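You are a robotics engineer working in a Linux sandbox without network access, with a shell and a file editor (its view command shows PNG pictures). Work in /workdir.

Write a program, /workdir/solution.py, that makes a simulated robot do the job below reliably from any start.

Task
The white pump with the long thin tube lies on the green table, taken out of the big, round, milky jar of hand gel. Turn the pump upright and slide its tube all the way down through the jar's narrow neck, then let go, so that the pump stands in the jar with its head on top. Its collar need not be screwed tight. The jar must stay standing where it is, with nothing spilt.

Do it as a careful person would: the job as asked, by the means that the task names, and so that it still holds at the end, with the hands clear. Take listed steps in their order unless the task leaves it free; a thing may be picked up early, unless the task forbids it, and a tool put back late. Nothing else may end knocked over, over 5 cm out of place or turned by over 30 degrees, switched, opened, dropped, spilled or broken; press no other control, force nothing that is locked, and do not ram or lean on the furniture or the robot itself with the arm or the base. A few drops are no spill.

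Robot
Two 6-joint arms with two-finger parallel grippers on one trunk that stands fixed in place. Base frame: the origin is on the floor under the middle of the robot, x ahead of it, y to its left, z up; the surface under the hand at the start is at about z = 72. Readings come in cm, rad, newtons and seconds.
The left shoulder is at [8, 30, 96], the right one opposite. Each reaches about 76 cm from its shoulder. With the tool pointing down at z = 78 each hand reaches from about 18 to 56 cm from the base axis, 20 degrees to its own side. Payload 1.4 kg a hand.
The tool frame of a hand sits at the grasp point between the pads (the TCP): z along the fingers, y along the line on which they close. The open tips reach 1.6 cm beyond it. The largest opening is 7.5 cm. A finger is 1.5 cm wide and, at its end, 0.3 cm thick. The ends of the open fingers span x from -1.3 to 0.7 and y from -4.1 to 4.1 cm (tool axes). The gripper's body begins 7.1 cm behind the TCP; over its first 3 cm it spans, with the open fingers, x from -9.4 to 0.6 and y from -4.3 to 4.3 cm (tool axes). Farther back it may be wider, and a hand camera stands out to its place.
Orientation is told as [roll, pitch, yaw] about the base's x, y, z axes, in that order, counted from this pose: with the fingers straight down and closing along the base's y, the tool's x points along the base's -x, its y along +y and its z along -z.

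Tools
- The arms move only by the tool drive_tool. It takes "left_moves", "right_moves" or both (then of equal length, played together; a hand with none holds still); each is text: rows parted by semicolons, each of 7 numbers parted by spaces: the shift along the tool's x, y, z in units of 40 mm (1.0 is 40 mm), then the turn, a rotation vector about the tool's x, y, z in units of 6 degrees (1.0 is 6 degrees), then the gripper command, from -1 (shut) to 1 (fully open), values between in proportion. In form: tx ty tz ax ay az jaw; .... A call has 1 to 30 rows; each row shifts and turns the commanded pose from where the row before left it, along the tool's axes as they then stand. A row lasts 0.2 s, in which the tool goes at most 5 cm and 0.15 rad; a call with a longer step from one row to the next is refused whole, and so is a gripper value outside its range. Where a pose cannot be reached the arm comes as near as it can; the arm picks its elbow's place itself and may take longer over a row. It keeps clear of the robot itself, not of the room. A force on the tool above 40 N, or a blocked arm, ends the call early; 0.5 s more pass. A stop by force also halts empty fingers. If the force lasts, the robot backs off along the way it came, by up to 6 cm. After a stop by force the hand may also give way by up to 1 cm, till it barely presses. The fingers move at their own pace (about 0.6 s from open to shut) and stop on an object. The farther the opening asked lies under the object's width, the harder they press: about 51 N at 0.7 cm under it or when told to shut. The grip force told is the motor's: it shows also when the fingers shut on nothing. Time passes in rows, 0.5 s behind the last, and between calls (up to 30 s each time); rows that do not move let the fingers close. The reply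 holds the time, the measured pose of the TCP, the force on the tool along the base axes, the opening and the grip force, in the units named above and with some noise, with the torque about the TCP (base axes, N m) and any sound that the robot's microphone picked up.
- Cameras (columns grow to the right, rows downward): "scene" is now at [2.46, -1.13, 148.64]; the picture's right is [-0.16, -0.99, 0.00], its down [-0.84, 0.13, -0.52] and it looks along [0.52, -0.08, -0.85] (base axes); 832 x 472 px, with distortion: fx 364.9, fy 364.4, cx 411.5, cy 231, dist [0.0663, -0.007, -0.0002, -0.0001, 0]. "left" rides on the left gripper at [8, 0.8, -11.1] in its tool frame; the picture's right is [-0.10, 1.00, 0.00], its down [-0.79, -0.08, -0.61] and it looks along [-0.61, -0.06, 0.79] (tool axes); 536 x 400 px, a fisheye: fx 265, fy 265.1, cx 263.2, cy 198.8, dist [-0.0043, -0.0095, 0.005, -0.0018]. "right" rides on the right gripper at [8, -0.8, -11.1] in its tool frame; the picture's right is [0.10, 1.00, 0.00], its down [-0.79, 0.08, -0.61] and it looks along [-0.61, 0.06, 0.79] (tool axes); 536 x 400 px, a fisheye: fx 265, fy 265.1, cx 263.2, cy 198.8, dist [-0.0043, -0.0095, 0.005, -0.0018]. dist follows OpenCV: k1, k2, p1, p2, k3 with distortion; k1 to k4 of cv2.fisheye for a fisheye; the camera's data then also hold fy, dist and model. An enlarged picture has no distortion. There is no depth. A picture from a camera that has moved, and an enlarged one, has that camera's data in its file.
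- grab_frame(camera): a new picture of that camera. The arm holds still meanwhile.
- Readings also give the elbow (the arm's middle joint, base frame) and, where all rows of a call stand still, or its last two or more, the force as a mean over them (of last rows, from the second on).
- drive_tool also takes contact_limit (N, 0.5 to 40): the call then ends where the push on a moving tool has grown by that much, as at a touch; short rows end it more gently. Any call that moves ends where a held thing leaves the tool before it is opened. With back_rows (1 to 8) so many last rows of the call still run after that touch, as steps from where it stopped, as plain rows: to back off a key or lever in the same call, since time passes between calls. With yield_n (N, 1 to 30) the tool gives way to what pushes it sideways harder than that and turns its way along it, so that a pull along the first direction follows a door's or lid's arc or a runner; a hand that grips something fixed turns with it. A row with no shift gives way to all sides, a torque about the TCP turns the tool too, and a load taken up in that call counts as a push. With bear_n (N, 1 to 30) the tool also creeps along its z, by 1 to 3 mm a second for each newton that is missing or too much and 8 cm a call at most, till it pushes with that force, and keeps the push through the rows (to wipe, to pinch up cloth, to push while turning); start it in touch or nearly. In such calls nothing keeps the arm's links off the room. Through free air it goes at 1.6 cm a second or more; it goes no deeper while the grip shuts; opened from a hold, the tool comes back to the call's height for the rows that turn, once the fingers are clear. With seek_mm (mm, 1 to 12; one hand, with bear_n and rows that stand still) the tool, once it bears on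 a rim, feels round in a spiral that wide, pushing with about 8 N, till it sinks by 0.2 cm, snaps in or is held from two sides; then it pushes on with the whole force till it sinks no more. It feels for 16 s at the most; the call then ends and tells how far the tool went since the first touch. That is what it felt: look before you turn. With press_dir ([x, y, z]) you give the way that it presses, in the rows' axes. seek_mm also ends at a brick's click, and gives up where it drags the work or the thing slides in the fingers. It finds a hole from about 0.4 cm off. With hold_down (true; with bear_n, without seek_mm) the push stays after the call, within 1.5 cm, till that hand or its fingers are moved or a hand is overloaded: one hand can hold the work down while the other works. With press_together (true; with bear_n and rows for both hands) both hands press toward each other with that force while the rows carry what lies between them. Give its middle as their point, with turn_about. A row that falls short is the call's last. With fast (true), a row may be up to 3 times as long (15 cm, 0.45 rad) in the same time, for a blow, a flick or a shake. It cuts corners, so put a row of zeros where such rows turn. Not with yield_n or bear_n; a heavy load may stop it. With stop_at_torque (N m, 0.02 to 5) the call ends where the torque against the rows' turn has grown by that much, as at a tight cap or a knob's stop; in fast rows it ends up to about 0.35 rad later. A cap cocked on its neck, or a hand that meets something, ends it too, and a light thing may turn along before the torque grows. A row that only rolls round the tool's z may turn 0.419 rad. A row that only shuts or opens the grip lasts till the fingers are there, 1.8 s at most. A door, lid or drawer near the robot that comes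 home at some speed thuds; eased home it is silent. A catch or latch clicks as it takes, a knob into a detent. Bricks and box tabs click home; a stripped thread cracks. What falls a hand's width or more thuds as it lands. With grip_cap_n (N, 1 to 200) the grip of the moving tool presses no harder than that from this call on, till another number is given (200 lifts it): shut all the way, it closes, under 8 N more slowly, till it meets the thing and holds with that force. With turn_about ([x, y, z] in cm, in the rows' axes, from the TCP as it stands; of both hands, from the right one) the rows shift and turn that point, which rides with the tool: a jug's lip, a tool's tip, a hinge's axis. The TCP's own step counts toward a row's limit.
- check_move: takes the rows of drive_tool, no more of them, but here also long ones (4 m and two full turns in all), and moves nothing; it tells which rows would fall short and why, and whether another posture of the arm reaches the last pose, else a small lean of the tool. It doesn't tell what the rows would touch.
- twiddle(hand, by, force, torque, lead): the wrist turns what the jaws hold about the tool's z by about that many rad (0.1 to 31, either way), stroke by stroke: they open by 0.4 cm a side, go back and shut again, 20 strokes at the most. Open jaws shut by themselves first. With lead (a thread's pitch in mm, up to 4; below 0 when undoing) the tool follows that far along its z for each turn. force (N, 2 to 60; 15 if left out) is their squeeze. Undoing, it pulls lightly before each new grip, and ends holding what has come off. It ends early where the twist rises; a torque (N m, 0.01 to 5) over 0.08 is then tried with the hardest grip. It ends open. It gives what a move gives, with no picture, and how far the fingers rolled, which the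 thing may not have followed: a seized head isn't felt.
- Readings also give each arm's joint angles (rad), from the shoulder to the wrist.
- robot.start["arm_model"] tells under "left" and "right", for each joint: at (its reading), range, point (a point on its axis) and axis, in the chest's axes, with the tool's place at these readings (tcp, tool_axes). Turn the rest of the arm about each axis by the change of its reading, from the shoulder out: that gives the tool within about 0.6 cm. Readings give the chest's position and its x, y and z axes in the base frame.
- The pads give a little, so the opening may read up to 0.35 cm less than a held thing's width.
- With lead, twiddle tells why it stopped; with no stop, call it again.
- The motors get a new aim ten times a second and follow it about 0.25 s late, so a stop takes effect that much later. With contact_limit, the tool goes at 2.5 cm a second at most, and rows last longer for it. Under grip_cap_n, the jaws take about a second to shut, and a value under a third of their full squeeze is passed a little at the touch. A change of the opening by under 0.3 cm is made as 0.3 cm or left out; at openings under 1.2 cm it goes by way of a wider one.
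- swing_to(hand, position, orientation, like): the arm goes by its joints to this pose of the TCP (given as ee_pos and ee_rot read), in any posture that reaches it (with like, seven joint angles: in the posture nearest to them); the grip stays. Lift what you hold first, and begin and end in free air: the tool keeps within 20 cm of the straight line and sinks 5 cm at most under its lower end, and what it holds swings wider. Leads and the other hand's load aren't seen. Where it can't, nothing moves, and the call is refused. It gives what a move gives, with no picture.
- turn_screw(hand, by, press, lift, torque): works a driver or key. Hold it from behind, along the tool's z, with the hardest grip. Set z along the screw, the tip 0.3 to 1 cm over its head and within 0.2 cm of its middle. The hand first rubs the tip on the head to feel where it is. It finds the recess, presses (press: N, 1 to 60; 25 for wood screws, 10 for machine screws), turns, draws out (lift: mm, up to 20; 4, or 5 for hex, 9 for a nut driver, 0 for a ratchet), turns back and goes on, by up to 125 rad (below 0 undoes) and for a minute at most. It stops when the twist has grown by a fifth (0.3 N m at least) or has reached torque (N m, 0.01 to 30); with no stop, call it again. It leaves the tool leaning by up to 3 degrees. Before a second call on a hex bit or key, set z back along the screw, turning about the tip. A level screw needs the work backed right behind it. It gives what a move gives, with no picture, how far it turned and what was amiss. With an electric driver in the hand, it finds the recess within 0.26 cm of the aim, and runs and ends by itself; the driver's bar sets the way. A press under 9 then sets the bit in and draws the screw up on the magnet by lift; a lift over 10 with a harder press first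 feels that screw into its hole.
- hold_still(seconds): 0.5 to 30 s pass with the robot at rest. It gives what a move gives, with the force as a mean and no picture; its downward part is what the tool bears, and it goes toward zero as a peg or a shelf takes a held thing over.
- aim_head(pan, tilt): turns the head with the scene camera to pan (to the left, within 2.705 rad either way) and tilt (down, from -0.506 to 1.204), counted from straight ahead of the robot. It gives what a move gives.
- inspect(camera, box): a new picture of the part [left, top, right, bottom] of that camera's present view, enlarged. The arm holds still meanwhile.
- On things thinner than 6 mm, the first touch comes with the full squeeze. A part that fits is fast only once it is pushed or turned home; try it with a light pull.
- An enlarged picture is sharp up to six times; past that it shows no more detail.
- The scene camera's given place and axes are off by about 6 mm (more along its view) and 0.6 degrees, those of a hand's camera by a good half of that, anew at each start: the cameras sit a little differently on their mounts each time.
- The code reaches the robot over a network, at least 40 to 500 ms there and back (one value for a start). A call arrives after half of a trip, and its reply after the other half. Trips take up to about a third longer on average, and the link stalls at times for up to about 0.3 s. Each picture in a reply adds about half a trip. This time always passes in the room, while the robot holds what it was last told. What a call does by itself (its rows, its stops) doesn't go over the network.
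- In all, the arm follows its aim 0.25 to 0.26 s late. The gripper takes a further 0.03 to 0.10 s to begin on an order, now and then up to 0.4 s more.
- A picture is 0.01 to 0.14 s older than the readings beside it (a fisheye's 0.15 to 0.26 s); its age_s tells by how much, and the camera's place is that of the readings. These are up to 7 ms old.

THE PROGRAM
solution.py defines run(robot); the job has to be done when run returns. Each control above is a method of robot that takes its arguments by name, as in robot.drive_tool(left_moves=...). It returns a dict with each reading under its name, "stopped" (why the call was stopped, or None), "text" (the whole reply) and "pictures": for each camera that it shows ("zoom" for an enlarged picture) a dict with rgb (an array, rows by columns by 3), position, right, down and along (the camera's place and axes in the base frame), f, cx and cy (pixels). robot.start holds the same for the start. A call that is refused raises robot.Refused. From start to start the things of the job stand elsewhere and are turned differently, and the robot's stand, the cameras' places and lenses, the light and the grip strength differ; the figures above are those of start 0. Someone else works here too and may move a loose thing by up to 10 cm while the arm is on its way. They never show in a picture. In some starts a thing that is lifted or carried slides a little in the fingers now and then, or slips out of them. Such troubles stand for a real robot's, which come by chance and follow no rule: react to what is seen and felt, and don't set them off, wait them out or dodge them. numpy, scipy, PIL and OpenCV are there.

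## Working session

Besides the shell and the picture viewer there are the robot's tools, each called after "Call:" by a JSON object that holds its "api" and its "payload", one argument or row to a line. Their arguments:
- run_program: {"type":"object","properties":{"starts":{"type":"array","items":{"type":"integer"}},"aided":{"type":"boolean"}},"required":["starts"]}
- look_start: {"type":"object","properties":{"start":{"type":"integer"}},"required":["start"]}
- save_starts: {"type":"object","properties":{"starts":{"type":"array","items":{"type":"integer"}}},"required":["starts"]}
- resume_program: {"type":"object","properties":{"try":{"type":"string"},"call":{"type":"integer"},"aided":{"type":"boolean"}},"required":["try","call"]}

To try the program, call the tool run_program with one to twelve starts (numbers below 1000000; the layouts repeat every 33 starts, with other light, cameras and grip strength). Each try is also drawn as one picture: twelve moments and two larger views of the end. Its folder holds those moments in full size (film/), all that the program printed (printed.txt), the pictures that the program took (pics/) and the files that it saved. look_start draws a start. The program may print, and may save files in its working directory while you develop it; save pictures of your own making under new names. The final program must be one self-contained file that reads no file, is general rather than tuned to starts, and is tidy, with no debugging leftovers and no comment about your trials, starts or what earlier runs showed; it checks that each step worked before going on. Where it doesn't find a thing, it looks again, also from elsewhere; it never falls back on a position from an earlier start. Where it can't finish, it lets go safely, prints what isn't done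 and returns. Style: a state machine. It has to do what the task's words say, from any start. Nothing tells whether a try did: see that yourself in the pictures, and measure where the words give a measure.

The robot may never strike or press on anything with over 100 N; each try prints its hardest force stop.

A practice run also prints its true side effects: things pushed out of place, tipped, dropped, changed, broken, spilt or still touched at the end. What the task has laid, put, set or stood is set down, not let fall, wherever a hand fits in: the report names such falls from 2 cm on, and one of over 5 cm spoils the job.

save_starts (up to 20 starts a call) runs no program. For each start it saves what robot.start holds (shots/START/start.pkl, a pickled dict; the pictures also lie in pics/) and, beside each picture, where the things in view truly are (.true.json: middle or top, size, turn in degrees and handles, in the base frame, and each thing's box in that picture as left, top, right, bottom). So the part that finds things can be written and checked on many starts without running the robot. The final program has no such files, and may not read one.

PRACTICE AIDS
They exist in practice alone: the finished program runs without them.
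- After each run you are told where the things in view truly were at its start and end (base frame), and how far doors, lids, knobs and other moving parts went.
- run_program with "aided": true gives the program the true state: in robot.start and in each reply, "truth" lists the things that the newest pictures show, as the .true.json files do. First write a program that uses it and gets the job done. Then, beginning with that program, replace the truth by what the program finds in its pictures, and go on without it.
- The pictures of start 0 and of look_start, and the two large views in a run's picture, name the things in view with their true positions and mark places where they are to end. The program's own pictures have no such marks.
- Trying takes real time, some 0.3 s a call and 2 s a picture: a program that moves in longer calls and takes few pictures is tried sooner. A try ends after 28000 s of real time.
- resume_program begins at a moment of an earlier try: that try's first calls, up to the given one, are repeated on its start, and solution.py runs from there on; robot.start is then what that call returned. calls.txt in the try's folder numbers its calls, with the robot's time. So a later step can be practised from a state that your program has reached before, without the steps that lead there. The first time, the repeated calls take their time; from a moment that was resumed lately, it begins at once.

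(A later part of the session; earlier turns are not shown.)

Call:
{"api": "run_program", "payload": {
  "starts": [12,16,3,11,1,5,2,9,20,24],
  "aided": true
}}

```text
start 12: the program ran to its end; ended at 98 s after 62 calls; force stops 0; side effects: none; picture: runs/026_start12/film.png
truly, at the start (base frame, cm): pump collar middle [60.1, 12.2, 75.9], turned 75.0 degrees; hand gel pump jar middle [53.3, -9.5, 81.8], turned -21.0 degrees; measuring jug middle [40.3, -33.2, 79.2], turned -105.0 degrees; sixth empty oval bottle press disc middle [42.4, -52.3, 88.2], turned to 0.0 degrees (shut 0.0, open 22.0); white cap middle [42.4, -52.3, 86.8], turned 65.0 degrees; spray bottle middle [28.3, -11.3, 85.5], turned 135.0 degrees; empty oval bottle middle [42.4, -52.3, 79.7], turned 65.0 degrees; funnel middle [20.5, -43.1, 76.4], turned 165.0 degrees; fourth empty oval bottle press disc middle [48.4, -58.3, 88.2], turned to 0.0 degrees (shut 0.0, open 22.0); white cap middle [48.4, -58.3, 86.8], turned 51.0 degrees; white cap middle [35.4, -59.4, 86.8], turned 58.0 degrees; empty oval bottle middle [48.4, -58.3, 79.7], turned 51.0 degrees; empty oval bottle middle [35.4, -59.4, 79.7], turned 58.0 degrees; kitchen scale middle [66.5, -43.8, 72.9], turned 45.0 degrees; hand gel spout middle [69.6, 22.4, 72.8], turned to -0.0 degrees (shut -180.0, open 180.0); white cap middle [41.4, -65.4, 86.8], turned 44.0 degrees
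truly, at the end (base frame, cm): pump collar middle [42.0, 7.8, 75.8], turned 86.0 degrees; hand gel pump jar middle [53.3, -9.5, 81.8], turned -21.0 degrees; sixth empty oval bottle press disc middle [42.4, -52.3, 88.2], turned to 0.0 degrees (shut 0.0, open 22.0); white cap middle [42.4, -52.3, 86.8], turned 65.0 degrees; fifth empty oval bottle press disc middle [35.4, -59.4, 88.2], turned to -0.0 degrees (shut 0.0, open 22.0); fourth empty oval bottle press disc middle [48.4, -58.3, 88.2], turned to 0.0 degrees (shut 0.0, open 22.0); spray bottle trigger middle [30.9, -13.9, 94.5], turned to -0.0 degrees (shut 0.0, open 20.0); white cap middle [35.4, -59.4, 86.8], turned 58.0 degrees; white cap middle [48.4, -58.3, 86.8], turned 51.0 degrees; third empty oval bottle press disc middle [41.4, -65.4, 88.2], turned to 0.0 degrees (shut 0.0, open 22.0); measuring jug middle [40.3, -33.2, 79.2], turned -105.0 degrees; white cap middle [41.4, -65.4, 86.8], turned 44.0 degrees; empty oval bottle middle [42.4, -52.3, 79.7], turned 65.0 degrees; second empty oval bottle press disc middle [54.4, -64.3, 88.2], turned to -0.0 degrees (shut 0.0, open 22.0); white cap middle [54.4, -64.3, 86.8], turned 37.0 degrees; empty oval bottle middle [35.4, -59.4, 79.7], turned 58.0 degrees
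truly, parts that move: sixth empty oval bottle press disc turns from 0 (shut) to 22 (open) degrees: 0 at the start, 0 to 0 on the way, 0 at the end; fourth empty oval bottle press disc turns from 0 (shut) to 22 (open) degrees: 0 at the start, 0 to 0 on the way, 0 at the end; hand gel spout turns from -180 (shut) to 180 (open) degrees: -0 at the start, -0 to -0 on the way, -0 at the end; second empty oval bottle press disc turns from 0 (shut) to 22 (open) degrees: -0 at the start, -0 to -0 on the way, -0 at the end; first empty oval bottle press disc turns from 0 (shut) to 22 (open) degrees: -0 at the start, -0 to -0 on the way, -0 at the end; fifth empty oval bottle press disc turns from 0 (shut) to 22 (open) degrees: -0 at the start, -0 to -0 on the way, -0 at the end; third empty oval bottle press disc turns from 0 (shut) to 22 (open) degrees: 0 at the start, 0 to 0 on the way, 0 at the end; hand gel pump slides from 0 (shut) to 25 (open) mm: -0 at the start, -0 to -0 on the way, -0 at the end
FAULT stuckR
Not done: the pump is not known to stand in the jar, as test.
survey pick offer take

start 16: the program ran to its end; ended at 228 s after 133 calls; force stops 0; side effects: none; picture: runs/026_start16/film.png
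truly, at the start (base frame, cm): pump collar middle [59.4, 16.0, 75.9], turned 122.0 degrees; hand gel pump jar middle [60.5, -6.3, 81.8], turned -85.0 degrees; spray bottle middle [53.0, -23.0, 85.5], turned 180.0 degrees; spray bottle trigger middle [56.7, -23.0, 94.5], turned to -0.0 degrees (shut 0.0, open 20.0); hand gel spout middle [58.3, 29.8, 72.8], turned to -0.0 degrees (shut -180.0, open 180.0); hand gel pump middle [62.7, 28.6, 73.7], slid to -0.0 (shut 0.0, open 2.5); blue ink pad middle [69.2, 25.0, 72.6], turned 179.0 degrees; measuring jug middle [77.0, -30.0, 79.2], turned -60.0 degrees; funnel middle [70.0, -51.0, 76.4], turned -150.0 degrees
truly, at the end (base frame, cm): pump collar middle [60.7, -6.4, 82.9], turned 86.0 degrees; hand gel pump jar middle [60.7, -6.4, 81.8], turned -87.0 degrees; spray bottle trigger middle [56.7, -23.0, 94.5], turned to -0.0 degrees (shut 0.0, open 20.0); spray bottle middle [53.0, -23.0, 85.5], turned 180.0 degrees
truly, parts that move: spray bottle trigger turns from 0 (shut) to 20 (open) degrees: -0 at the start, -0 to -0 on the way, -0 at the end; hand gel spout turns from -180 (shut) to 180 (open) degrees: -0 at the start, -0 to 0.1 on the way, 0 at the end; hand gel pump slides from 0 (shut) to 25 (open) mm: -0 at the start, -0 to -0 on the way, -0 at the end
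FAULT layR
Done: the pump stands in the jar.
survey pick offer take hand_back offer take offer take hover aim lower seat release check

start 3: the program ran to its end; ended at 604 s after 495 calls; force stops 0; side effects: none; picture: runs/026_start3/film.png
truly, at the start (base frame, cm): pump collar middle [60.1, 11.4, 75.9], turned 78.0 degrees; hand gel pump jar middle [55.6, -18.2, 81.8], turned -83.0 degrees; measuring jug middle [40.3, -33.2, 79.2], turned -105.0 degrees; sixth empty oval bottle press disc middle [42.4, -52.3, 88.2], turned to 0.0 degrees (shut 0.0, open 22.0); white cap middle [42.4, -52.3, 86.8], turned 65.0 degrees; spray bottle middle [28.3, -11.3, 85.5], turned 135.0 degrees; empty oval bottle middle [42.4, -52.3, 79.7], turned 65.0 degrees; funnel middle [20.5, -43.1, 76.4], turned 165.0 degrees; fourth empty oval bottle press disc middle [48.4, -58.3, 88.2], turned to 0.0 degrees (shut 0.0, open 22.0); white cap middle [48.4, -58.3, 86.8], turned 51.0 degrees; empty oval bottle middle [48.4, -58.3, 79.7], turned 51.0 degrees; empty oval bottle middle [35.4, -59.4, 79.7], turned 58.0 degrees; kitchen scale middle [66.5, -43.8, 72.9], turned 45.0 degrees; hand gel spout middle [69.0, 22.1, 72.8], turned to -0.0 degrees (shut -180.0, open 180.0); empty oval bottle middle [41.4, -65.4, 79.7], turned 44.0 degrees; second empty oval bottle press disc middle [54.4, -64.3, 88.2], turned to -0.0 degrees (shut 0.0, open 22.0)
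truly, at the end (base frame, cm): pump collar middle [55.2, -19.3, 82.9], turned 72.0 degrees; hand gel pump jar middle [55.2, -19.3, 81.8], turned -92.0 degrees; sixth empty oval bottle press disc middle [42.4, -52.3, 88.2], turned to 0.0 degrees (shut 0.0, open 22.0); hand gel pump middle [55.2, -19.3, 96.2], slid to -0.0 (shut 0.0, open 2.5); white cap middle [42.4, -52.3, 86.8], turned 65.0 degrees; hand gel spout middle [59.6, -20.7, 96.4], turned to -0.0 degrees (shut -180.0, open 180.0); spray bottle trigger middle [30.9, -13.9, 94.5], turned to -0.0 degrees (shut 0.0, open 20.0); fourth empty oval bottle press disc middle [48.4, -58.3, 88.2], turned to 0.0 degrees (shut 0.0, open 22.0); fifth empty oval bottle press disc middle [35.4, -59.4, 88.2], turned to -0.0 degrees (shut 0.0, open 22.0); white cap middle [48.4, -58.3, 86.8], turned 51.0 degrees; white cap middle [35.4, -59.4, 86.8], turned 58.0 degrees; third empty oval bottle press disc middle [41.4, -65.4, 88.2], turned to 0.0 degrees (shut 0.0, open 22.0); measuring jug middle [40.3, -33.2, 79.2], turned -105.0 degrees; white cap middle [41.4, -65.4, 86.8], turned 44.0 degrees; empty oval bottle middle [42.4, -52.3, 79.7], turned 65.0 degrees; second empty oval bottle press disc middle [54.4, -64.3, 88.2], turned to -0.0 degrees (shut 0.0, open 22.0)
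truly, parts that move: sixth empty oval bottle press disc turns from 0 (shut) to 22 (open) degrees: 0 at the start, 0 to 0 on the way, 0 at the end; fourth empty oval bottle press disc turns from 0 (shut) to 22 (open) degrees: 0 at the start, 0 to 0 on the way, 0 at the end; hand gel spout turns from -180 (shut) to 180 (open) degrees: -0 at the start, -0 to -0 on the way, -0 at the end; second empty oval bottle press disc turns from 0 (shut) to 22 (open) degrees: -0 at the start, -0 to -0 on the way, -0 at the end; first empty oval bottle press disc turns from 0 (shut) to 22 (open) degrees: -0 at the start, -0 to -0 on the way, -0 at the end; fifth empty oval bottle press disc turns from 0 (shut) to 22 (open) degrees: -0 at the start, -0 to -0 on the way, -0 at the end; third empty oval bottle press disc turns from 0 (shut) to 22 (open) degrees: 0 at the start, 0 to 0 on the way, 0 at the end; hand gel pump slides from 0 (shut) to 25 (open) mm: -0 at the start, -0 to -0 on the way, -0 at the end
FAULT slipNeck
Trouble in the step 'lower': the pump slipped out of the right hand
Done: the pump stands in the jar.
survey pick offer take hover aim lower recover survey check regrip seat seat seat withdraw survey hover hand_back offer take hover aim lower seat seat seat release check regrip seat seat seat withdraw survey hover hand_back offer take hover aim lower seat release check

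start 11: the program ran to its end; ended at 226 s after 132 calls; force stops 0; side effects: none; picture: runs/026_start11/film.png
truly, at the start (base frame, cm): pump collar middle [60.4, 11.7, 75.9], turned 78.0 degrees; hand gel pump jar middle [65.8, -14.8, 81.8], turned 31.0 degrees; measuring jug middle [40.3, -33.2, 79.2], turned -105.0 degrees; sixth empty oval bottle press disc middle [42.4, -52.3, 88.2], turned to 0.0 degrees (shut 0.0, open 22.0); white cap middle [42.4, -52.3, 86.8], turned 65.0 degrees; spray bottle middle [28.3, -11.3, 85.5], turned 135.0 degrees; empty oval bottle middle [42.4, -52.3, 79.7], turned 65.0 degrees; funnel middle [20.5, -43.1, 76.4], turned 165.0 degrees; fourth empty oval bottle press disc middle [48.4, -58.3, 88.2], turned to 0.0 degrees (shut 0.0, open 22.0); white cap middle [48.4, -58.3, 86.8], turned 51.0 degrees; white cap middle [35.4, -59.4, 86.8], turned 58.0 degrees; empty oval bottle middle [48.4, -58.3, 79.7], turned 51.0 degrees; empty oval bottle middle [35.4, -59.4, 79.7], turned 58.0 degrees; kitchen scale middle [66.5, -43.8, 72.9], turned 45.0 degrees; hand gel spout middle [69.3, 22.4, 72.8], turned to -0.0 degrees (shut -180.0, open 180.0); white cap middle [41.4, -65.4, 86.8], turned 44.0 degrees
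truly, at the end (base frame, cm): pump collar middle [38.8, 1.4, 75.8], turned 48.0 degrees; hand gel pump jar middle [65.8, -14.8, 81.8], turned 31.0 degrees; sixth empty oval bottle press disc middle [42.4, -52.3, 88.2], turned to 0.0 degrees (shut 0.0, open 22.0); white cap middle [42.4, -52.3, 86.8], turned 65.0 degrees; fifth empty oval bottle press disc middle [35.4, -59.4, 88.2], turned to -0.0 degrees (shut 0.0, open 22.0); fourth empty oval bottle press disc middle [48.4, -58.3, 88.2], turned to 0.0 degrees (shut 0.0, open 22.0); white cap middle [35.4, -59.4, 86.8], turned 58.0 degrees; white cap middle [48.4, -58.3, 86.8], turned 51.0 degrees; third empty oval bottle press disc middle [41.4, -65.4, 88.2], turned to 0.0 degrees (shut 0.0, open 22.0); white cap middle [41.4, -65.4, 86.8], turned 44.0 degrees; measuring jug middle [40.3, -33.2, 79.2], turned -105.0 degrees; empty oval bottle middle [42.4, -52.3, 79.7], turned 65.0 degrees; second empty oval bottle press disc middle [54.4, -64.3, 88.2], turned to -0.0 degrees (shut 0.0, open 22.0); white cap middle [54.4, -64.3, 86.8], turned 37.0 degrees; empty oval bottle middle [35.4, -59.4, 79.7], turned 58.0 degrees; first empty oval bottle press disc middle [47.4, -71.4, 88.2], turned to -0.0 degrees (shut 0.0, open 22.0)
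truly, parts that move: sixth empty oval bottle press disc turns from 0 (shut) to 22 (open) degrees: 0 at the start, 0 to 0 on the way, 0 at the end; fourth empty oval bottle press disc turns from 0 (shut) to 22 (open) degrees: 0 at the start, 0 to 0 on the way, 0 at the end; hand gel spout turns from -180 (shut) to 180 (open) degrees: -0 at the start, -0 to -0 on the way, -0 at the end; second empty oval bottle press disc turns from 0 (shut) to 22 (open) degrees: -0 at the start, -0 to -0 on the way, -0 at the end; fifth empty oval bottle press disc turns from 0 (shut) to 22 (open) degrees: -0 at the start, -0 to -0 on the way, -0 at the end; third empty oval bottle press disc turns from 0 (shut) to 22 (open) degrees: 0 at the start, 0 to 0 on the way, 0 at the end; hand gel pump slides from 0 (shut) to 25 (open) mm: -0 at the start, -0 to -0 on the way, -0 at the end; first empty oval bottle press disc turns from 0 (shut) to 22 (open) degrees: -0 at the start, -0 to -0 on the way, -0 at the end
FAULT pickR
Not done: the pump is not known to stand in the jar, as the step 'hand_back' was needed too often.
survey pick lay_down survey pick hand_back hand_back hand_back hand_back hand_back hand_back

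start 1: the program ran to its end; ended at 187 s after 122 calls; force stops 0; side effects: none; picture: runs/026_start1/film.png
truly, at the start (base frame, cm): pump collar middle [63.7, 7.9, 75.9], turned 78.0 degrees; hand gel pump jar middle [74.0, -11.6, 81.8], turned 99.0 degrees; measuring jug middle [43.8, -36.8, 79.2], turned -105.0 degrees; spray bottle trigger middle [34.4, -17.4, 94.5], turned to -0.0 degrees (shut 0.0, open 20.0); spray bottle middle [31.8, -14.8, 85.5], turned 135.0 degrees; sixth empty oval bottle press disc middle [46.0, -55.9, 88.2], turned to 0.0 degrees (shut 0.0, open 22.0); white cap middle [46.0, -55.9, 86.8], turned 65.0 degrees; funnel middle [24.0, -46.7, 76.4], turned 165.0 degrees; empty oval bottle middle [46.0, -55.9, 79.7], turned 65.0 degrees; fourth empty oval bottle press disc middle [52.0, -61.9, 88.2], turned to 0.0 degrees (shut 0.0, open 22.0); white cap middle [52.0, -61.9, 86.8], turned 51.0 degrees; empty oval bottle middle [38.9, -62.9, 79.7], turned 58.0 degrees; empty oval bottle middle [52.0, -61.9, 79.7], turned 51.0 degrees; kitchen scale middle [70.0, -47.4, 72.9], turned 45.0 degrees; hand gel spout middle [72.6, 18.5, 72.8], turned to -0.0 degrees (shut -180.0, open 180.0); empty oval bottle middle [44.9, -68.9, 79.7], turned 44.0 degrees
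truly, at the end (base frame, cm): pump collar middle [74.0, -11.7, 82.9], turned -157.0 degrees; hand gel pump jar middle [74.0, -11.7, 81.8], turned 100.0 degrees; spray bottle trigger middle [34.4, -17.4, 94.5], turned to -0.0 degrees (shut 0.0, open 20.0); sixth empty oval bottle press disc middle [46.0, -55.9, 88.2], turned to 0.0 degrees (shut 0.0, open 22.0); white cap middle [46.0, -55.9, 86.8], turned 65.0 degrees; fifth empty oval bottle press disc middle [38.9, -62.9, 88.2], turned to -0.0 degrees (shut 0.0, open 22.0); white cap middle [38.9, -62.9, 86.8], turned 58.0 degrees; fourth empty oval bottle press disc middle [52.0, -61.9, 88.2], turned to 0.0 degrees (shut 0.0, open 22.0); white cap middle [52.0, -61.9, 86.8], turned 51.0 degrees; measuring jug middle [43.8, -36.8, 79.2], turned -105.0 degrees; third empty oval bottle press disc middle [44.9, -68.9, 88.2], turned to 0.0 degrees (shut 0.0, open 22.0); empty oval bottle middle [46.0, -55.9, 79.7], turned 65.0 degrees; white cap middle [44.9, -68.9, 86.8], turned 44.0 degrees
truly, parts that move: spray bottle trigger turns from 0 (shut) to 20 (open) degrees: -0 at the start, -0 to -0 on the way, -0 at the end; sixth empty oval bottle press disc turns from 0 (shut) to 22 (open) degrees: 0 at the start, 0 to 0 on the way, 0 at the end; fourth empty oval bottle press disc turns from 0 (shut) to 22 (open) degrees: 0 at the start, 0 to 0 on the way, 0 at the end; hand gel spout turns from -180 (shut) to 180 (open) degrees: -0 at the start, -0 to -0 on the way, -0 at the end; second empty oval bottle press disc turns from 0 (shut) to 22 (open) degrees: -0 at the start, -0 to -0 on the way, -0 at the end; fifth empty oval bottle press disc turns from 0 (shut) to 22 (open) degrees: -0 at the start, -0 to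 -0 on the way, -0 at the end; third empty oval bottle press disc turns from 0 (shut) to 22 (open) degrees: 0 at the start, 0 to 0 on the way, 0 at the end; hand gel pump slides from 0 (shut) to 25 (open) mm: -0 at the start, -0 to -0 on the way, -0 at the end
FAULT pickR
Done: the pump stands in the jar.
survey pick lay_down survey pick hand_back offer take hover aim lower seat release check

start 5: the program ran to its end; ended at 188 s after 167 calls; force stops 0; side effects: none; picture: runs/026_start5/film.png
truly, at the start (base frame, cm): pump collar middle [67.5, 11.7, 75.9], turned 78.0 degrees; hand gel pump jar middle [59.8, -8.1, 81.8], turned -81.0 degrees; measuring jug middle [47.4, -33.2, 79.2], turned -105.0 degrees; spray bottle trigger middle [37.9, -13.9, 94.5], turned to -0.0 degrees (shut 0.0, open 20.0); spray bottle middle [35.4, -11.3, 85.5], turned 135.0 degrees; funnel middle [27.6, -43.1, 76.4], turned 165.0 degrees; sixth empty oval bottle press disc middle [49.5, -52.3, 88.2], turned to 0.0 degrees (shut 0.0, open 22.0); white cap middle [49.5, -52.3, 86.8], turned 65.0 degrees; empty oval bottle middle [49.5, -52.3, 79.7], turned 65.0 degrees; fifth empty oval bottle press disc middle [42.4, -59.4, 88.2], turned to -0.0 degrees (shut 0.0, open 22.0); white cap middle [42.4, -59.4, 86.8], turned 58.0 degrees; empty oval bottle middle [42.4, -59.4, 79.7], turned 58.0 degrees; fourth empty oval bottle press disc middle [55.5, -58.3, 88.2], turned to 0.0 degrees (shut 0.0, open 22.0); white cap middle [55.5, -58.3, 86.8], turned 51.0 degrees; empty oval bottle middle [55.5, -58.3, 79.7], turned 51.0 degrees; third empty oval bottle press disc middle [48.4, -65.4, 88.2], turned to 0.0 degrees (shut 0.0, open 22.0)
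truly, at the end (base frame, cm): pump collar middle [59.7, -8.1, 82.9], turned 144.0 degrees; hand gel pump jar middle [59.7, -8.1, 81.8], turned -81.0 degrees; sixth empty oval bottle press disc middle [49.5, -52.3, 88.2], turned to 0.0 degrees (shut 0.0, open 22.0); white cap middle [49.5, -52.3, 86.8], turned 65.0 degrees; spray bottle trigger middle [37.9, -13.9, 94.5], turned to -0.0 degrees (shut 0.0, open 20.0); fifth empty oval bottle press disc middle [42.4, -59.4, 88.2], turned to -0.0 degrees (shut 0.0, open 22.0); white cap middle [42.4, -59.4, 86.8], turned 58.0 degrees; fourth empty oval bottle press disc middle [55.5, -58.3, 88.2], turned to 0.0 degrees (shut 0.0, open 22.0); white cap middle [55.5, -58.3, 86.8], turned 51.0 degrees; third empty oval bottle press disc middle [48.4, -65.4, 88.2], turned to 0.0 degrees (shut 0.0, open 22.0); measuring jug middle [47.4, -33.2, 79.2], turned -105.0 degrees; white cap middle [48.4, -65.4, 86.8], turned 44.0 degrees; empty oval bottle middle [49.5, -52.3, 79.7], turned 65.0 degrees; hand gel pump middle [59.7, -8.1, 96.2], slid to -0.0 (shut 0.0, open 2.5); empty oval bottle middle [42.4, -59.4, 79.7], turned 58.0 degrees; second empty oval bottle press disc middle [61.5, -64.3, 88.2], turned to -0.0 degrees (shut 0.0, open 22.0)
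truly, parts that move: spray bottle trigger turns from 0 (shut) to 20 (open) degrees: -0 at the start, -0 to -0 on the way, -0 at the end; sixth empty oval bottle press disc turns from 0 (shut) to 22 (open) degrees: 0 at the start, 0 to 0 on the way, 0 at the end; fifth empty oval bottle press disc turns from 0 (shut) to 22 (open) degrees: -0 at the start, -0 to -0 on the way, -0 at the end; fourth empty oval bottle press disc turns from 0 (shut) to 22 (open) degrees: 0 at the start, 0 to 0 on the way, 0 at the end; third empty oval bottle press disc turns from 0 (shut) to 22 (open) degrees: 0 at the start, 0 to 0 on the way, 0 at the end; second empty oval bottle press disc turns from 0 (shut) to 22 (open) degrees: -0 at the start, -0 to -0 on the way, -0 at the end; hand gel pump slides from 0 (shut) to 25 (open) mm: -0 at the start, -0 to -0 on the way, -0 at the end; hand gel spout turns from -180 (shut) to 180 (open) degrees: -0 at the start, -0 to -0 on the way, -0 at the end
FAULT miss3
Done: the pump stands in the jar.
survey pick offer take hover aim lower seat seat seat withdraw survey hover aim lower seat release check

start 2: the program ran to its end; ended at 224 s after 160 calls; force stops 0; side effects: none; picture: runs/026_start2/film.png
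truly, at the start (base frame, cm): pump collar middle [60.4, 11.8, 75.9], turned 77.0 degrees; hand gel pump jar middle [57.9, -1.8, 81.8], turned -127.0 degrees; measuring jug middle [40.3, -33.2, 79.2], turned -105.0 degrees; sixth empty oval bottle press disc middle [42.4, -52.3, 88.2], turned to 0.0 degrees (shut 0.0, open 22.0); white cap middle [42.4, -52.3, 86.8], turned 65.0 degrees; spray bottle middle [28.3, -11.3, 85.5], turned 135.0 degrees; empty oval bottle middle [42.4, -52.3, 79.7], turned 65.0 degrees; funnel middle [20.5, -43.1, 76.4], turned 165.0 degrees; fourth empty oval bottle press disc middle [48.4, -58.3, 88.2], turned to 0.0 degrees (shut 0.0, open 22.0); white cap middle [48.4, -58.3, 86.8], turned 51.0 degrees; empty oval bottle middle [35.4, -59.4, 79.7], turned 58.0 degrees; empty oval bottle middle [48.4, -58.3, 79.7], turned 51.0 degrees; kitchen scale middle [66.5, -43.8, 72.9], turned 45.0 degrees; hand gel spout middle [69.4, 22.3, 72.8], turned to -0.0 degrees (shut -180.0, open 180.0); empty oval bottle middle [41.4, -65.4, 79.7], turned 44.0 degrees; second empty oval bottle press disc middle [54.4, -64.3, 88.2], turned to -0.0 degrees (shut 0.0, open 22.0)
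truly, at the end (base frame, cm): pump collar middle [57.5, -1.0, 82.9], turned 62.0 degrees; hand gel pump jar middle [57.5, -1.0, 81.8], turned -131.0 degrees; sixth empty oval bottle press disc middle [42.4, -52.3, 88.2], turned to 0.0 degrees (shut 0.0, open 22.0); white cap middle [42.4, -52.3, 86.8], turned 65.0 degrees; fifth empty oval bottle press disc middle [35.4, -59.4, 88.2], turned to -0.0 degrees (shut 0.0, open 22.0); fourth empty oval bottle press disc middle [48.4, -58.3, 88.2], turned to 0.0 degrees (shut 0.0, open 22.0); white cap middle [35.4, -59.4, 86.8], turned 58.0 degrees; white cap middle [48.4, -58.3, 86.8], turned 51.0 degrees; third empty oval bottle press disc middle [41.4, -65.4, 88.2], turned to 0.0 degrees (shut 0.0, open 22.0); white cap middle [41.4, -65.4, 86.8], turned 44.0 degrees; measuring jug middle [40.3, -33.2, 79.2], turned -105.0 degrees; second empty oval bottle press disc middle [54.4, -64.3, 88.2], turned to -0.0 degrees (shut 0.0, open 22.0); empty oval bottle middle [42.4, -52.3, 79.7], turned 65.0 degrees; white cap middle [54.4, -64.3, 86.8], turned 37.0 degrees
truly, parts that move: sixth empty oval bottle press disc turns from 0 (shut) to 22 (open) degrees: 0 at the start, 0 to 0 on the way, 0 at the end; fourth empty oval bottle press disc turns from 0 (shut) to 22 (open) degrees: 0 at the start, 0 to 0 on the way, 0 at the end; hand gel spout turns from -180 (shut) to 180 (open) degrees: -0 at the start, -0 to -0 on the way, 0 at the end; second empty oval bottle press disc turns from 0 (shut) to 22 (open) degrees: -0 at the start, -0 to -0 on the way, -0 at the end; fifth empty oval bottle press disc turns from 0 (shut) to 22 (open) degrees: -0 at the start, -0 to -0 on the way, -0 at the end; third empty oval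 bottle press disc turns from 0 (shut) to 22 (open) degrees: 0 at the start, 0 to 0 on the way, 0 at the end; hand gel pump slides from 0 (shut) to 25 (open) mm: -0 at the start, -0 to -0 on the way, -0 at the end; spray bottle trigger turns from 0 (shut) to 20 (open) degrees: -0 at the start, -0 to -0 on the way, -0 at the end
FAULT slipHover
Trouble in the step 'withdraw': the pump slipped out of the right hand
Trouble in the step 'seat': the pump slipped out of the right hand
Done: the pump stands in the jar.
survey pick offer take hover aim withdraw recover survey check survey pick offer take hover aim lower seat recover survey check

start 9: the program ran to its end; ended at 123 s after 106 calls; force stops 0; side effects: gel jar/cap on the floor; picture: runs/026_start9/film.png
truly, at the start (base frame, cm): pump collar middle [60.5, 11.6, 75.9], turned 78.0 degrees; hand gel pump jar middle [62.1, -2.0, 81.8], turned 145.0 degrees; measuring jug middle [40.3, -33.2, 79.2], turned -105.0 degrees; sixth empty oval bottle press disc middle [42.4, -52.3, 88.2], turned to 0.0 degrees (shut 0.0, open 22.0); white cap middle [42.4, -52.3, 86.8], turned 65.0 degrees; spray bottle middle [28.3, -11.3, 85.5], turned 135.0 degrees; empty oval bottle middle [42.4, -52.3, 79.7], turned 65.0 degrees; funnel middle [20.5, -43.1, 76.4], turned 165.0 degrees; fourth empty oval bottle press disc middle [48.4, -58.3, 88.2], turned to 0.0 degrees (shut 0.0, open 22.0); white cap middle [48.4, -58.3, 86.8], turned 51.0 degrees; empty oval bottle middle [48.4, -58.3, 79.7], turned 51.0 degrees; empty oval bottle middle [35.4, -59.4, 79.7], turned 58.0 degrees; kitchen scale middle [66.5, -43.8, 72.9], turned 45.0 degrees; hand gel spout middle [69.4, 22.3, 72.8], turned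 to -0.0 degrees (shut -180.0, open 180.0); white cap middle [41.4, -65.4, 86.8], turned 44.0 degrees; empty oval bottle middle [41.4, -65.4, 79.7], turned 44.0 degrees
truly, at the end (base frame, cm): hand gel pump jar middle [62.1, -2.0, 81.8], turned 145.0 degrees; sixth empty oval bottle press disc middle [42.4, -52.3, 88.2], turned to 0.0 degrees (shut 0.0, open 22.0); white cap middle [42.4, -52.3, 86.8], turned 65.0 degrees; fifth empty oval bottle press disc middle [35.4, -59.4, 88.2], turned to -0.0 degrees (shut 0.0, open 22.0); spray bottle trigger middle [30.9, -13.9, 94.5], turned to -0.0 degrees (shut 0.0, open 20.0); fourth empty oval bottle press disc middle [48.4, -58.3, 88.2], turned to 0.0 degrees (shut 0.0, open 22.0); white cap middle [35.4, -59.4, 86.8], turned 58.0 degrees; white cap middle [48.4, -58.3, 86.8], turned 51.0 degrees; third empty oval bottle press disc middle [41.4, -65.4, 88.2], turned to 0.0 degrees (shut 0.0, open 22.0); measuring jug middle [40.3, -33.2, 79.2], turned -105.0 degrees; white cap middle [41.4, -65.4, 86.8], turned 44.0 degrees; empty oval bottle middle [42.4, -52.3, 79.7], turned 65.0 degrees; second empty oval bottle press disc middle [54.4, -64.3, 88.2], turned to -0.0 degrees (shut 0.0, open 22.0); white cap middle [54.4, -64.3, 86.8], turned 37.0 degrees; empty oval bottle middle [35.4, -59.4, 79.7], turned 58.0 degrees; empty oval bottle middle [48.4, -58.3, 79.7], turned 51.0 degrees
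truly, parts that move: sixth empty oval bottle press disc turns from 0 (shut) to 22 (open) degrees: 0 at the start, 0 to 0 on the way, 0 at the end; fourth empty oval bottle press disc turns from 0 (shut) to 22 (open) degrees: 0 at the start, 0 to 0 on the way, 0 at the end; hand gel spout turns from -180 (shut) to 180 (open) degrees: -0 at the start, -0 to -0 on the way, -0 at the end; second empty oval bottle press disc turns from 0 (shut) to 22 (open) degrees: -0 at the start, -0 to -0 on the way, -0 at the end; fifth empty oval bottle press disc turns from 0 (shut) to 22 (open) degrees: -0 at the start, -0 to -0 on the way, -0 at the end; third empty oval bottle press disc turns from 0 (shut) to 22 (open) degrees: 0 at the start, 0 to 0 on the way, 0 at the end; hand gel pump slides from 0 (shut) to 25 (open) mm: -0 at the start, -0 to -0 on the way, -0 at the end; spray bottle trigger turns from 0 (shut) to 20 (open) degrees: -0 at the start, -0 to -0 on the way, -0 at the end
FAULT slipR
Trouble in the step 'hover': the pump slipped out of the right hand
Not done: the pump is not known to stand in the jar, as the pump was not found.
survey pick offer take hover recover survey search

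start 20: the program ran to its end; ended at 258 s after 140 calls; force stops 0; side effects: none; picture: runs/026_start20/film.png
truly, at the start (base frame, cm): pump collar middle [59.9, 11.7, 75.9], turned 76.0 degrees; hand gel pump jar middle [71.3, -11.3, 81.8], turned -31.0 degrees; measuring jug middle [40.3, -33.2, 79.2], turned -105.0 degrees; sixth empty oval bottle press disc middle [42.4, -52.3, 88.2], turned to 0.0 degrees (shut 0.0, open 22.0); white cap middle [42.4, -52.3, 86.8], turned 65.0 degrees; spray bottle middle [28.3, -11.3, 85.5], turned 135.0 degrees; empty oval bottle middle [42.4, -52.3, 79.7], turned 65.0 degrees; funnel middle [20.5, -43.1, 76.4], turned 165.0 degrees; fourth empty oval bottle press disc middle [48.4, -58.3, 88.2], turned to 0.0 degrees (shut 0.0, open 22.0); white cap middle [48.4, -58.3, 86.8], turned 51.0 degrees; empty oval bottle middle [35.4, -59.4, 79.7], turned 58.0 degrees; empty oval bottle middle [48.4, -58.3, 79.7], turned 51.0 degrees; kitchen scale middle [66.5, -43.8, 72.9], turned 45.0 degrees; hand gel spout middle [69.2, 22.2, 72.8], turned to -0.0 degrees (shut -180.0, open 180.0); empty oval bottle middle [41.4, -65.4, 79.7], turned 44.0 degrees; hand gel pump middle [71.3, 18.1, 73.7], slid to -0.0 (shut 0.0, open 2.5)
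truly, at the end (base frame, cm): pump collar middle [41.6, 13.5, 75.9], turned 57.0 degrees; hand gel pump jar middle [71.3, -11.3, 81.8], turned -31.0 degrees; sixth empty oval bottle press disc middle [42.4, -52.3, 88.2], turned to 0.0 degrees (shut 0.0, open 22.0); white cap middle [42.4, -52.3, 86.8], turned 65.0 degrees; fifth empty oval bottle press disc middle [35.4, -59.4, 88.2], turned to -0.0 degrees (shut 0.0, open 22.0); fourth empty oval bottle press disc middle [48.4, -58.3, 88.2], turned to 0.0 degrees (shut 0.0, open 22.0); white cap middle [35.4, -59.4, 86.8], turned 58.0 degrees; white cap middle [48.4, -58.3, 86.8], turned 51.0 degrees; third empty oval bottle press disc middle [41.4, -65.4, 88.2], turned to 0.0 degrees (shut 0.0, open 22.0); white cap middle [41.4, -65.4, 86.8], turned 44.0 degrees; measuring jug middle [40.3, -33.2, 79.2], turned -105.0 degrees; empty oval bottle middle [42.4, -52.3, 79.7], turned 65.0 degrees; second empty oval bottle press disc middle [54.4, -64.3, 88.2], turned to -0.0 degrees (shut 0.0, open 22.0); white cap middle [54.4, -64.3, 86.8], turned 37.0 degrees
truly, parts that move: sixth empty oval bottle press disc turns from 0 (shut) to 22 (open) degrees: 0 at the start, 0 to 0 on the way, 0 at the end; fourth empty oval bottle press disc turns from 0 (shut) to 22 (open) degrees: 0 at the start, 0 to 0 on the way, 0 at the end; hand gel spout turns from -180 (shut) to 180 (open) degrees: -0 at the start, -0 to -0 on the way, -0 at the end; hand gel pump slides from 0 (shut) to 25 (open) mm: -0 at the start, -0 to -0 on the way, -0 at the end; second empty oval bottle press disc turns from 0 (shut) to 22 (open) degrees: -0 at the start, -0 to -0 on the way, -0 at the end; fifth empty oval bottle press disc turns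 from 0 (shut) to 22 (open) degrees: -0 at the start, -0 to -0 on the way, -0 at the end; third empty oval bottle press disc turns from 0 (shut) to 22 (open) degrees: 0 at the start, 0 to 0 on the way, 0 at the end; first empty oval bottle press disc turns from 0 (shut) to 22 (open) degrees: -0 at the start, -0 to -0 on the way, -0 at the end
FAULT pickR
Not done: the pump is not known to stand in the jar, as the step 'hand_back' was needed too often.
survey pick lay_down survey pick hand_back hand_back hand_back hand_back hand_back hand_back

start 24: the program ran to its end; ended at 156 s after 121 calls; force stops 0; side effects: none; picture: runs/026_start24/film.png
truly, at the start (base frame, cm): pump collar middle [60.2, 11.5, 75.9], turned 78.0 degrees; hand gel pump jar middle [61.9, -8.8, 81.8], turned -133.0 degrees; measuring jug middle [40.3, -33.2, 79.2], turned -105.0 degrees; sixth empty oval bottle press disc middle [42.4, -52.3, 88.2], turned to 0.0 degrees (shut 0.0, open 22.0); white cap middle [42.4, -52.3, 86.8], turned 65.0 degrees; spray bottle middle [28.3, -11.3, 85.5], turned 135.0 degrees; empty oval bottle middle [42.4, -52.3, 79.7], turned 65.0 degrees; funnel middle [20.5, -43.1, 76.4], turned 165.0 degrees; fourth empty oval bottle press disc middle [48.4, -58.3, 88.2], turned to 0.0 degrees (shut 0.0, open 22.0); white cap middle [48.4, -58.3, 86.8], turned 51.0 degrees; empty oval bottle middle [48.4, -58.3, 79.7], turned 51.0 degrees; empty oval bottle middle [35.4, -59.4, 79.7], turned 58.0 degrees; kitchen scale middle [66.5, -43.8, 72.9], turned 45.0 degrees; hand gel spout middle [69.1, 22.1, 72.8], turned to -0.0 degrees (shut -180.0, open 180.0); empty oval bottle middle [41.4, -65.4, 79.7], turned 44.0 degrees; hand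 gel pump middle [71.4, 18.1, 73.7], slid to -0.0 (shut 0.0, open 2.5)
truly, at the end (base frame, cm): pump collar middle [61.7, -8.8, 82.9], turned 142.0 degrees; hand gel pump jar middle [61.7, -8.8, 81.8], turned -136.0 degrees; sixth empty oval bottle press disc middle [42.4, -52.3, 88.2], turned to 0.0 degrees (shut 0.0, open 22.0); white cap middle [42.4, -52.3, 86.8], turned 65.0 degrees; fifth empty oval bottle press disc middle [35.4, -59.4, 88.2], turned to -0.0 degrees (shut 0.0, open 22.0); fourth empty oval bottle press disc middle [48.4, -58.3, 88.2], turned to 0.0 degrees (shut 0.0, open 22.0); spray bottle trigger middle [30.9, -13.9, 94.5], turned to -0.0 degrees (shut 0.0, open 20.0); white cap middle [35.4, -59.4, 86.8], turned 58.0 degrees; white cap middle [48.4, -58.3, 86.8], turned 51.0 degrees; third empty oval bottle press disc middle [41.4, -65.4, 88.2], turned to 0.0 degrees (shut 0.0, open 22.0); white cap middle [41.4, -65.4, 86.8], turned 44.0 degrees; measuring jug middle [40.3, -33.2, 79.2], turned -105.0 degrees; empty oval bottle middle [42.4, -52.3, 79.7], turned 65.0 degrees; second empty oval bottle press disc middle [54.4, -64.3, 88.2], turned to -0.0 degrees (shut 0.0, open 22.0); white cap middle [54.4, -64.3, 86.8], turned 37.0 degrees; empty oval bottle middle [35.4, -59.4, 79.7], turned 58.0 degrees
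truly, parts that move: sixth empty oval bottle press disc turns from 0 (shut) to 22 (open) degrees: 0 at the start, 0 to 0 on the way, 0 at the end; fourth empty oval bottle press disc turns from 0 (shut) to 22 (open) degrees: 0 at the start, 0 to 0 on the way, 0 at the end; hand gel spout turns from -180 (shut) to 180 (open) degrees: -0 at the start, -0 to -0 on the way, -0 at the end; hand gel pump slides from 0 (shut) to 25 (open) mm: -0 at the start, -0 to -0 on the way, -0 at the end; second empty oval bottle press disc turns from 0 (shut) to 22 (open) degrees: -0 at the start, -0 to -0 on the way, -0 at the end; fifth empty oval bottle press disc turns from 0 (shut) to 22 (open) degrees: -0 at the start, -0 to -0 on the way, -0 at the end; third empty oval bottle press disc turns from 0 (shut) to 22 (open) degrees: 0 at the start, 0 to 0 on the way, 0 at the end; spray bottle trigger turns from 0 (shut) to 20 (open) degrees: -0 at the start, -0 to -0 on the way, -0 at the end
FAULT layR
Done: the pump stands in the jar.
survey pick offer take hand_back offer take hover aim lower seat release check
```

```bash
cd /workdir && awk '/STATE hand_back/{n++} n>=1&&n<=2' runs/026_start11/dbg.txt | cut -c1-170 | head -30; echo; awk '/STATE hand_back/{n++} n>=1&&n<=1' runs/026_start20/dbg.txt | cut -c1-170 | head -14; echo ---2; awk '/STATE seat/{n++} n>=1' runs/026_start2/dbg.txt | cut -c1-230 | head -32
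```

```text
STATE hand_back t 59.4 call 38 gaps 7.51 0.41
  10 c43 see_swung P m=0.69 d=[-2.61 -1.54 -0.56] 9.5deg err [-1.82  0.11  2.11] 4.6 0.9s
  11 c46 see_from_hand P m=0.63 d=[-0.34 -0.11 -0.34] 0.5deg err [-2.16  0.    1.77] 5.0 0.1s
STATE hand_back t 82.2 call 52 gaps 4.5 0.41
  12 c59 see_swung P m=0.64 d=[-2.04 -2.89 -0.17] 9.8deg err [-1.48 -0.49  2.2 ] 3.9 0.8s
  13 c61 see_from_hand P m=0.65 d=[-0.    0.4  -0.08] 0.6deg err [-1.47 -0.06  2.16] 4.5 0.2s

STATE hand_back t 63.4 call 40 gaps 7.49 0.43
  10 c45 see_swung P m=0.62 d=[-1.4  -3.25 -0.69] 4.1deg err [ 1.48  0.17 -1.18] 2.2 0.7s
  11 c48 see_from_hand P m=0.59 d=[0.46 0.07 0.46] 0.3deg err [ 1.94  0.2  -0.8 ] 3.0 0.1s
---2
STATE seat t 180.6 call 125 gaps 7.46 4.51
     . 126 [59.13, -3.02, 92.08] [7.6, 1.0, -3.3] 4.49
     . 127 [58.88, -2.81, 92.39] [7.0, 1.1, -2.2] 4.49
  74 c128 view_by_jar J m=0.47 d=[-0.02 -0.03  0.  ] 0.0deg 0.2s
  75 c129 view_by_jar J m=0.55 d=[0.03 0.03 0.  ] 0.0deg 0.1s
  76 c129 see_over_jar P m=0.63 d=[ 0.57 -0.47 -0.26] 3.0deg per [0.59 0.63] head 0.56 rel [ 0.66  0.51 22.09] [0.08 0.18] ERR [-0.09 -0.08  0.2 ] [-0.   -0.01] 0.4s
     . 130 [58.58, -2.43, 93.19] [0.1, -0.6, -3.0] 4.49
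     . 131 [58.56, -2.41, 93.17] [3.3, 0.2, -0.4] 4.49
     . 132 [58.77, -2.35, 93.21] [9.9, 1.0, -0.6] 4.49
     . 133 [58.63, -2.44, 92.78] [1.5, -0.2, 3.7] 4.49
     . 134 [58.55, -2.36, 91.74] [-4.5, -2.1, 2.3] 4.49
     . 135 [58.7, -2.65, 91.73] [-1.6, 0.6, 2.1] 4.49
     . 136 [58.61, -2.71, 91.74] [5.6, 3.6, 0.0] 4.49
     . 137 [58.24, -3.39, 91.29] [-0.2, 0.2, 0.2] 4.49
     . 138 [58.24, -3.39, 91.31] [4.2, 2.1, -0.8] 4.49
     . 139 [58.28, -3.4, 91.12] [5.4, 2.4, 0.6] 4.49
     . 140 [58.24, -3.49, 91.0] [2.7, 1.0, 1.8] 4.49
     . 141 [58.34, -3.53, 90.78] [2.3, 1.9, 3.5] 4.49
   ! 142 right 196.9 stopped in row 1 (right hand): the held thing left the tool; the commanded pose is now the measured one ['stopped in row 1 (right hand): the held thing left the tool; the commanded pose is now the measured one
STATE recover t 196.9 call 142 gaps 7.46 0.0
   ! 144 left 199.3 None ['left hand out of reach, approached as far as the arm can: row 3 (row 3: joint 4 at its end (1 is at the shoulder); short by 1.5 cm and 0.0 rad)'] [37.12, 31.08, 110.79] gap 7.46
STATE survey t 202.6 call 146 gaps 7.46 7.5
  77 c153 see_jar J m=0.59 d=[-0.14 -0.07 -0.02] 0.1deg 0.2s
  jar [56.57 -1.14] true [57.5 -1.  72. ] pump None dip 10 az 79
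STATE check t 213.0 call 153 gaps 7.46 7.5
  78 c156 view_by_jar J m=0.62 d=[-0.4  -0.98  0.23] 2.6deg 0.3s
  79 c157 view_by_jar J m=0.59 d=[-0.   -0.02  0.  ] 0.0deg 0.1s
  80 c158 view_by_jar J m=0.62 d=[ 0.03  0.04 -0.  ] 0.0deg 0.1s
  81 c158 check P m=0.63 d=[ 0.14 -0.08 -0.11] 0.2deg per [0.69 0.53] head 0.54 rel [ 0.14 -0.07 20.49] [ 0. -0.] ERR [ 0.14 -0.07 -0.11] [ 0. -0.] 1.7s
```

```bash
cd /workdir && grep -vE "view_by_jar|^     \.|see_jar" runs/026_start3/dbg.txt | awk '/STATE regrip/{n++} n>=1' | sed 's/ per \[.*head [0-9.]*//' | cut -c1-170 | head -60; cat w/crop.py
```

```text
STATE regrip t 98.0 call 65 gaps 7.49 7.49
  21 c68 see_from_hand P m=0.63 d=[0.67 0.95 0.82] 4.6deg err [0.05 0.54 0.61] 4.5 0.6s
  22 c71 see_from_hand P m=0.60 d=[0.16 0.29 0.01] 0.3deg err [0.21 0.83 0.61] 4.6 0.2s
  23 c73 see_from_hand P m=0.67 d=[-0.25  0.14 -0.02] 0.4deg err [-0.04  0.98  0.59] 4.6 0.3s
  24 c79 see_swung P m=0.59 d=[0.18 0.28 0.19] 1.3deg err [0.07 0.94 0.7 ] 5.2 0.8s
  27 c81 see_over_jar P m=0.66 d=[-0.06  0.06 -0.05] 1.6deg rel [-0.9  -1.51 22.17] [-0.12 -0.34] ERR [ 0.13 -0.07 -0.2 ] [ 0.01 -0.01] 1.0s
STATE seat t 117.4 call 81 gaps 7.49 4.66
  30 c85 see_over_jar P m=0.68 d=[ 0.02  0.08 -0.5 ] 0.1deg rel [ 1.    0.65 23.13] [0.16 0.15] ERR [ 0.09 -0.17 -0.23] [ 0.01 -0.01] 0.4s
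  33 c104 see_over_jar P m=0.68 d=[-0.05 -0.05  0.08] 0.7deg rel [-0.26 -0.01 21.99] [0.02 0.01] ERR [ 0.1  -0.18 -0.2 ] [0. 0.] 0.3s
  36 c107 see_over_jar P m=0.66 d=[-0.01  0.13  0.  ] 0.2deg rel [-0.43  0.07 23.38] [0.03 0.01] ERR [ 0.08 -0.17 -0.21] [ 0.   -0.01] 0.4s
STATE seat t 144.6 call 107 gaps 7.49 4.66
  39 c111 see_over_jar P m=0.69 d=[ 0.01 -0.1  -0.19] 0.4deg rel [ 0.81  0.62 23.19] [0.17 0.14] ERR [ 0.07 -0.22 -0.16] [ 0.   -0.01] 0.5s
  42 c130 see_over_jar P m=0.65 d=[-0.02 -0.05  0.18] 0.9deg rel [-0.49 -0.28 21.69] [0.02 0.02] ERR [ 0.14 -0.32 -0.31] [0.01 0.  ] 0.3s
  45 c133 see_over_jar P m=0.70 d=[0.   0.16 0.07] 0.4deg rel [-0.73 -0.15 23.24] [0.05 0.02] ERR [ 0.08 -0.17 -0.26] [ 0.02 -0.  ] 0.7s
STATE seat t 168.8 call 133 gaps 7.49 4.66
  48 c137 see_over_jar P m=0.69 d=[ 0.03 -0.12 -0.11] 0.9deg rel [ 0.85  0.59 23.18] [0.17 0.13] ERR [ 0.07 -0.18 -0.19] [ 0.01 -0.01] 0.3s
  51 c156 see_over_jar P m=0.67 d=[-0.02  0.01  0.01] 0.8deg rel [-1.11 -0.23 22.23] [0.05 0.02] ERR [ 0.06 -0.21 -0.25] [ 0.01 -0.01] 0.6s
STATE withdraw t 193.2 call 157 gaps 7.49 4.66
   ! 158 right 196.5 None ["right hand out of reach, approached as far as the arm can: row 13 (row 13: the arm can't take that pose from this posture; short by 1.3 cm and
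   ! 159 right 197.5 None ["right hand out of reach, approached as far as the arm can: row 1 (row 1: the arm can't take that pose from this posture; short by 0.6 cm and 0
STATE survey t 197.5 call 159 gaps 7.49 4.66
  jar [ 54.15 -18.65] true [ 55.5 -18.4  72. ] pump None dip 30 az 45
STATE hover t 208.2 call 166 gaps 7.49 4.66
STATE hand_back t 208.2 call 166 gaps 7.49 4.66
  53 c171 see_swung P m=0.54 d=[-0.97 -1.33 -1.03] 2.8deg err [-1.02 -0.1  -0.12] 1.7 0.7s
  54 c171 see_swung P m=0.53 d=[-0.79 -2.86 -0.  ] 15.5deg err [-0.67 -1.44  0.57] 3.6 0.6s
  55 c171 see_swung P m=0.23 d=[-1.94 -4.76 -1.95] 3.7deg err [-2.22 -3.81 -0.8 ] 22.7 0.6s
  56 c171 see_swung P m=0.32 d=[-0.04 -2.47  1.58] 13.3deg err [ 0.18 -0.98  1.75] 32.5 0.6s
  57 c171 see_swung P m=0.30 d=[-0.62 -0.27  2.97] 15.5deg err [-1.15  0.36  4.22] 51.9 0.6s
  58 c171 see_swung P m=0.24 d=[-2.84 -2.37  0.18] 14.5deg err [-2.61 -0.93 -0.08] 46.2 0.6s
  59 c171 see_swung P m=0.38 d=[ 2.69 -1.27  1.05] 7.3deg err [ 1.92 -0.98  2.25] 69.4 0.6s
  60 c171 see_swung P m=0.23 d=[-3.96  1.54 -4.29] 9.8deg err [-3.8   2.83 -4.93] 81.7 0.5s
  61 c171 see_swung P m=0.35 d=[ 1.11 -0.33 -0.77] 4.3deg err [ 0.13 -0.37  0.24] 78.7 0.5s
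  62 c171 polished P m=0.54 d=[-0.03 -0.04  0.01] 0.2deg err [-1.05 -0.14 -0.11] 1.7 0.2s
  63 c171 polished P m=0.54 d=[ 0.02 -0.01  0.  ] 0.0deg err [-1.03 -0.15 -0.11] 1.6 0.2s
  64 c174 see_from_hand P m=0.63 d=[0.19 0.22 0.06] 0.4deg err [-0.85  0.07 -0.05] 2.0 0.1s
STATE offer t 239.0 call 179 gaps 0.48 7.49
STATE take t 251.8 call 185 gaps 0.48 7.49
  65 c186 see_swung P m=0.70 d=[0.73 0.52 0.99] 4.5deg err [0.18 0.88 1.09] 5.9 0.6s
  66 c190 see_from_hand P m=0.65 d=[-0.53 -0.05  0.08] 2.7deg err [-0.35  0.83  1.17] 5.2 0.3s
  67 c194 see_from_hand P m=0.63 d=[-0.08  0.43 -0.09] 1.8deg err [-0.51  1.26  1.08] 5.6 0.3s
  68 c201 see_swung P m=0.65 d=[0.41 1.09 0.31] 1.6deg err [-0.48  1.69  1.19] 5.5 0.6s
  held [-1.61  0.15  0.69] [-0.85 -0.01 -0.52] planned [-0.52  0.    0.  ] [-0.87  0.   -0.5 ]
STATE hover t 269.3 call 201 gaps 4.46 4.54
STATE aim t 280.0 call 206 gaps 7.46 4.54
  72 c208 see_over_jar P m=0.71 d=[-1.58 -0.8  -0.17] 5.2deg rel [-1.67 -0.65 41.99] [ 0.08 -0.03] ERR [-0.13  0.11  0.54] [-0.01  0.  ] 0.7s
  75 c212 see_over_jar P m=0.69 d=[ 0.05 -0.28  0.07] 0.4deg rel [ 0.03 -0.21 40.7 ] [-0.  0.] ERR [-0.07  0.16  0.6 ] [-0.    0.01] 0.3s
STATE lower t 284.1 call 212 gaps 7.46 4.54
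  78 c216 see_over_jar P m=0.66 d=[ 0.1  -0.06 -0.17] 0.5deg rel [ 0.1  -0.05 35.37] [ 0.01 -0.  ] ERR [0.03 0.05 0.47] [ 0. -0.] 0.3s
  81 c220 see_over_jar P m=0.66 d=[-0.   -0.06 -0.06] 0.2deg rel [-0.16 -0.05 29.74] [-0.01  0.  ] ERR [-0.09  0.12  0.35] [-0.    0.01] 0.3s
  84 c224 see_over_jar P m=0.63 d=[ 0.12 -0.12 -0.14] 0.4deg rel [ 0.06 -0.15 24.04] [ 0.   -0.01] ERR [ 0.03 -0.08  0.24] [0.01 0.  ] 0.5s
STATE seat t 296.8 call 224 gaps 7.46 4.54
  87 c227 see_over_jar P m=0.65 d=[-0.07  0.03 -0.14] 0.5deg rel [ 0.46  0.78 22.82] [0.16 0.15] ERR [-0.08 -0.06  0.13] [ 0.01 -0.  ] 0.3s
  90 c246 see_over_jar P m=0.55 d=[ 0.02 -0.07  0.16] 0.9deg rel [-0.15  0.05 21.57] [0.03 0.02] ERR [-0.04  0.    0.17] [-0.  0.] 0.3s
  93 c250 see_over_jar P m=0.61 d=[ 0.01  0.02 -0.09] 0.6deg rel [-0.48 -0.13 22.93] [0.08 0.03] ERR [-0.1  -0.02  0.16] [ 0.01 -0.  ] 0.4s
STATE seat t 321.4 call 250 gaps 7.46 4.54
  96 c254 see_over_jar P m=0.62 d=[-0.    0.03 -0.07] 0.6deg rel [ 0.64  0.75 23.11] [0.16 0.15] ERR [-0.08 -0.06  0.15] [ 0.01 -0.01] 0.3s
  99 c273 see_over_jar P m=0.50 d=[ 0.04 -0.11  0.09] 0.4deg rel [-0.13 -0.05 21.65] [0.03 0.03] ERR [-0.04 -0.04  0.15] [ 0.01 -0.  ] 0.4s
  102 c277 see_over_jar P m=0.62 d=[-0.05  0.01 -0.1 ] 0.2deg rel [-0.69 -0.21 22.73] [0.1  0.04] ERR [-0.05 -0.04  0.18] [ 0.01 -0.01] 0.4s
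STATE seat t 346.5 call 277 gaps 7.46 4.54
# usage: crop.py run idx... -> w/out.png: neck close-ups with found overlay
exec(open('/workdir/w/dev.py').read())
run=sys.argv[1]; L=pickle.load(open(f'/workdir/runs/{run}/log.pkl','rb'))
ims=[]
for a in sys.argv[2:]:
    e=L[int(a)]
    for d in e['views']:
        v=View(d,d['hulls']); c=e['jar'][:3,3]+19.6*UP; uv=v.project(c); h=6*v.pixels_per_cm(c); k=250/h
        M=np.array([[k,0,250-k*uv[0]],[0,k,250-k*uv[1]]])
        im=cv2.warpAffine(v.rgb.astype(np.uint8),M,(500,500),flags=cv2.INTER_CUBIC)
        if '-n' not in run:
            for u,w in outline(v,e['drums'],e['T'])[1]@M[:,:2].T+M[:,2]: cv2.circle(im,(int(u),int(w)),1,(255,0,0),-1)
            side=np.cross(UP,unit((c-v.eye)*[1,1,0]))
            for z in (16,17,18,19,19.6):
                for r in (-4,-3,3,4):
                    u,w=M@np.r_[v.project(e['jar'][:3,3]+z*UP+r*side),1]; cv2.circle(im,(int(u),int(w)),1,(0,0,255),-1)
        ims.append((f"{a} {e['who']} {e['m']:.2f}",im))
sheet(ims,min(len(ims),3),500,500,'/workdir/w/out.png')
```

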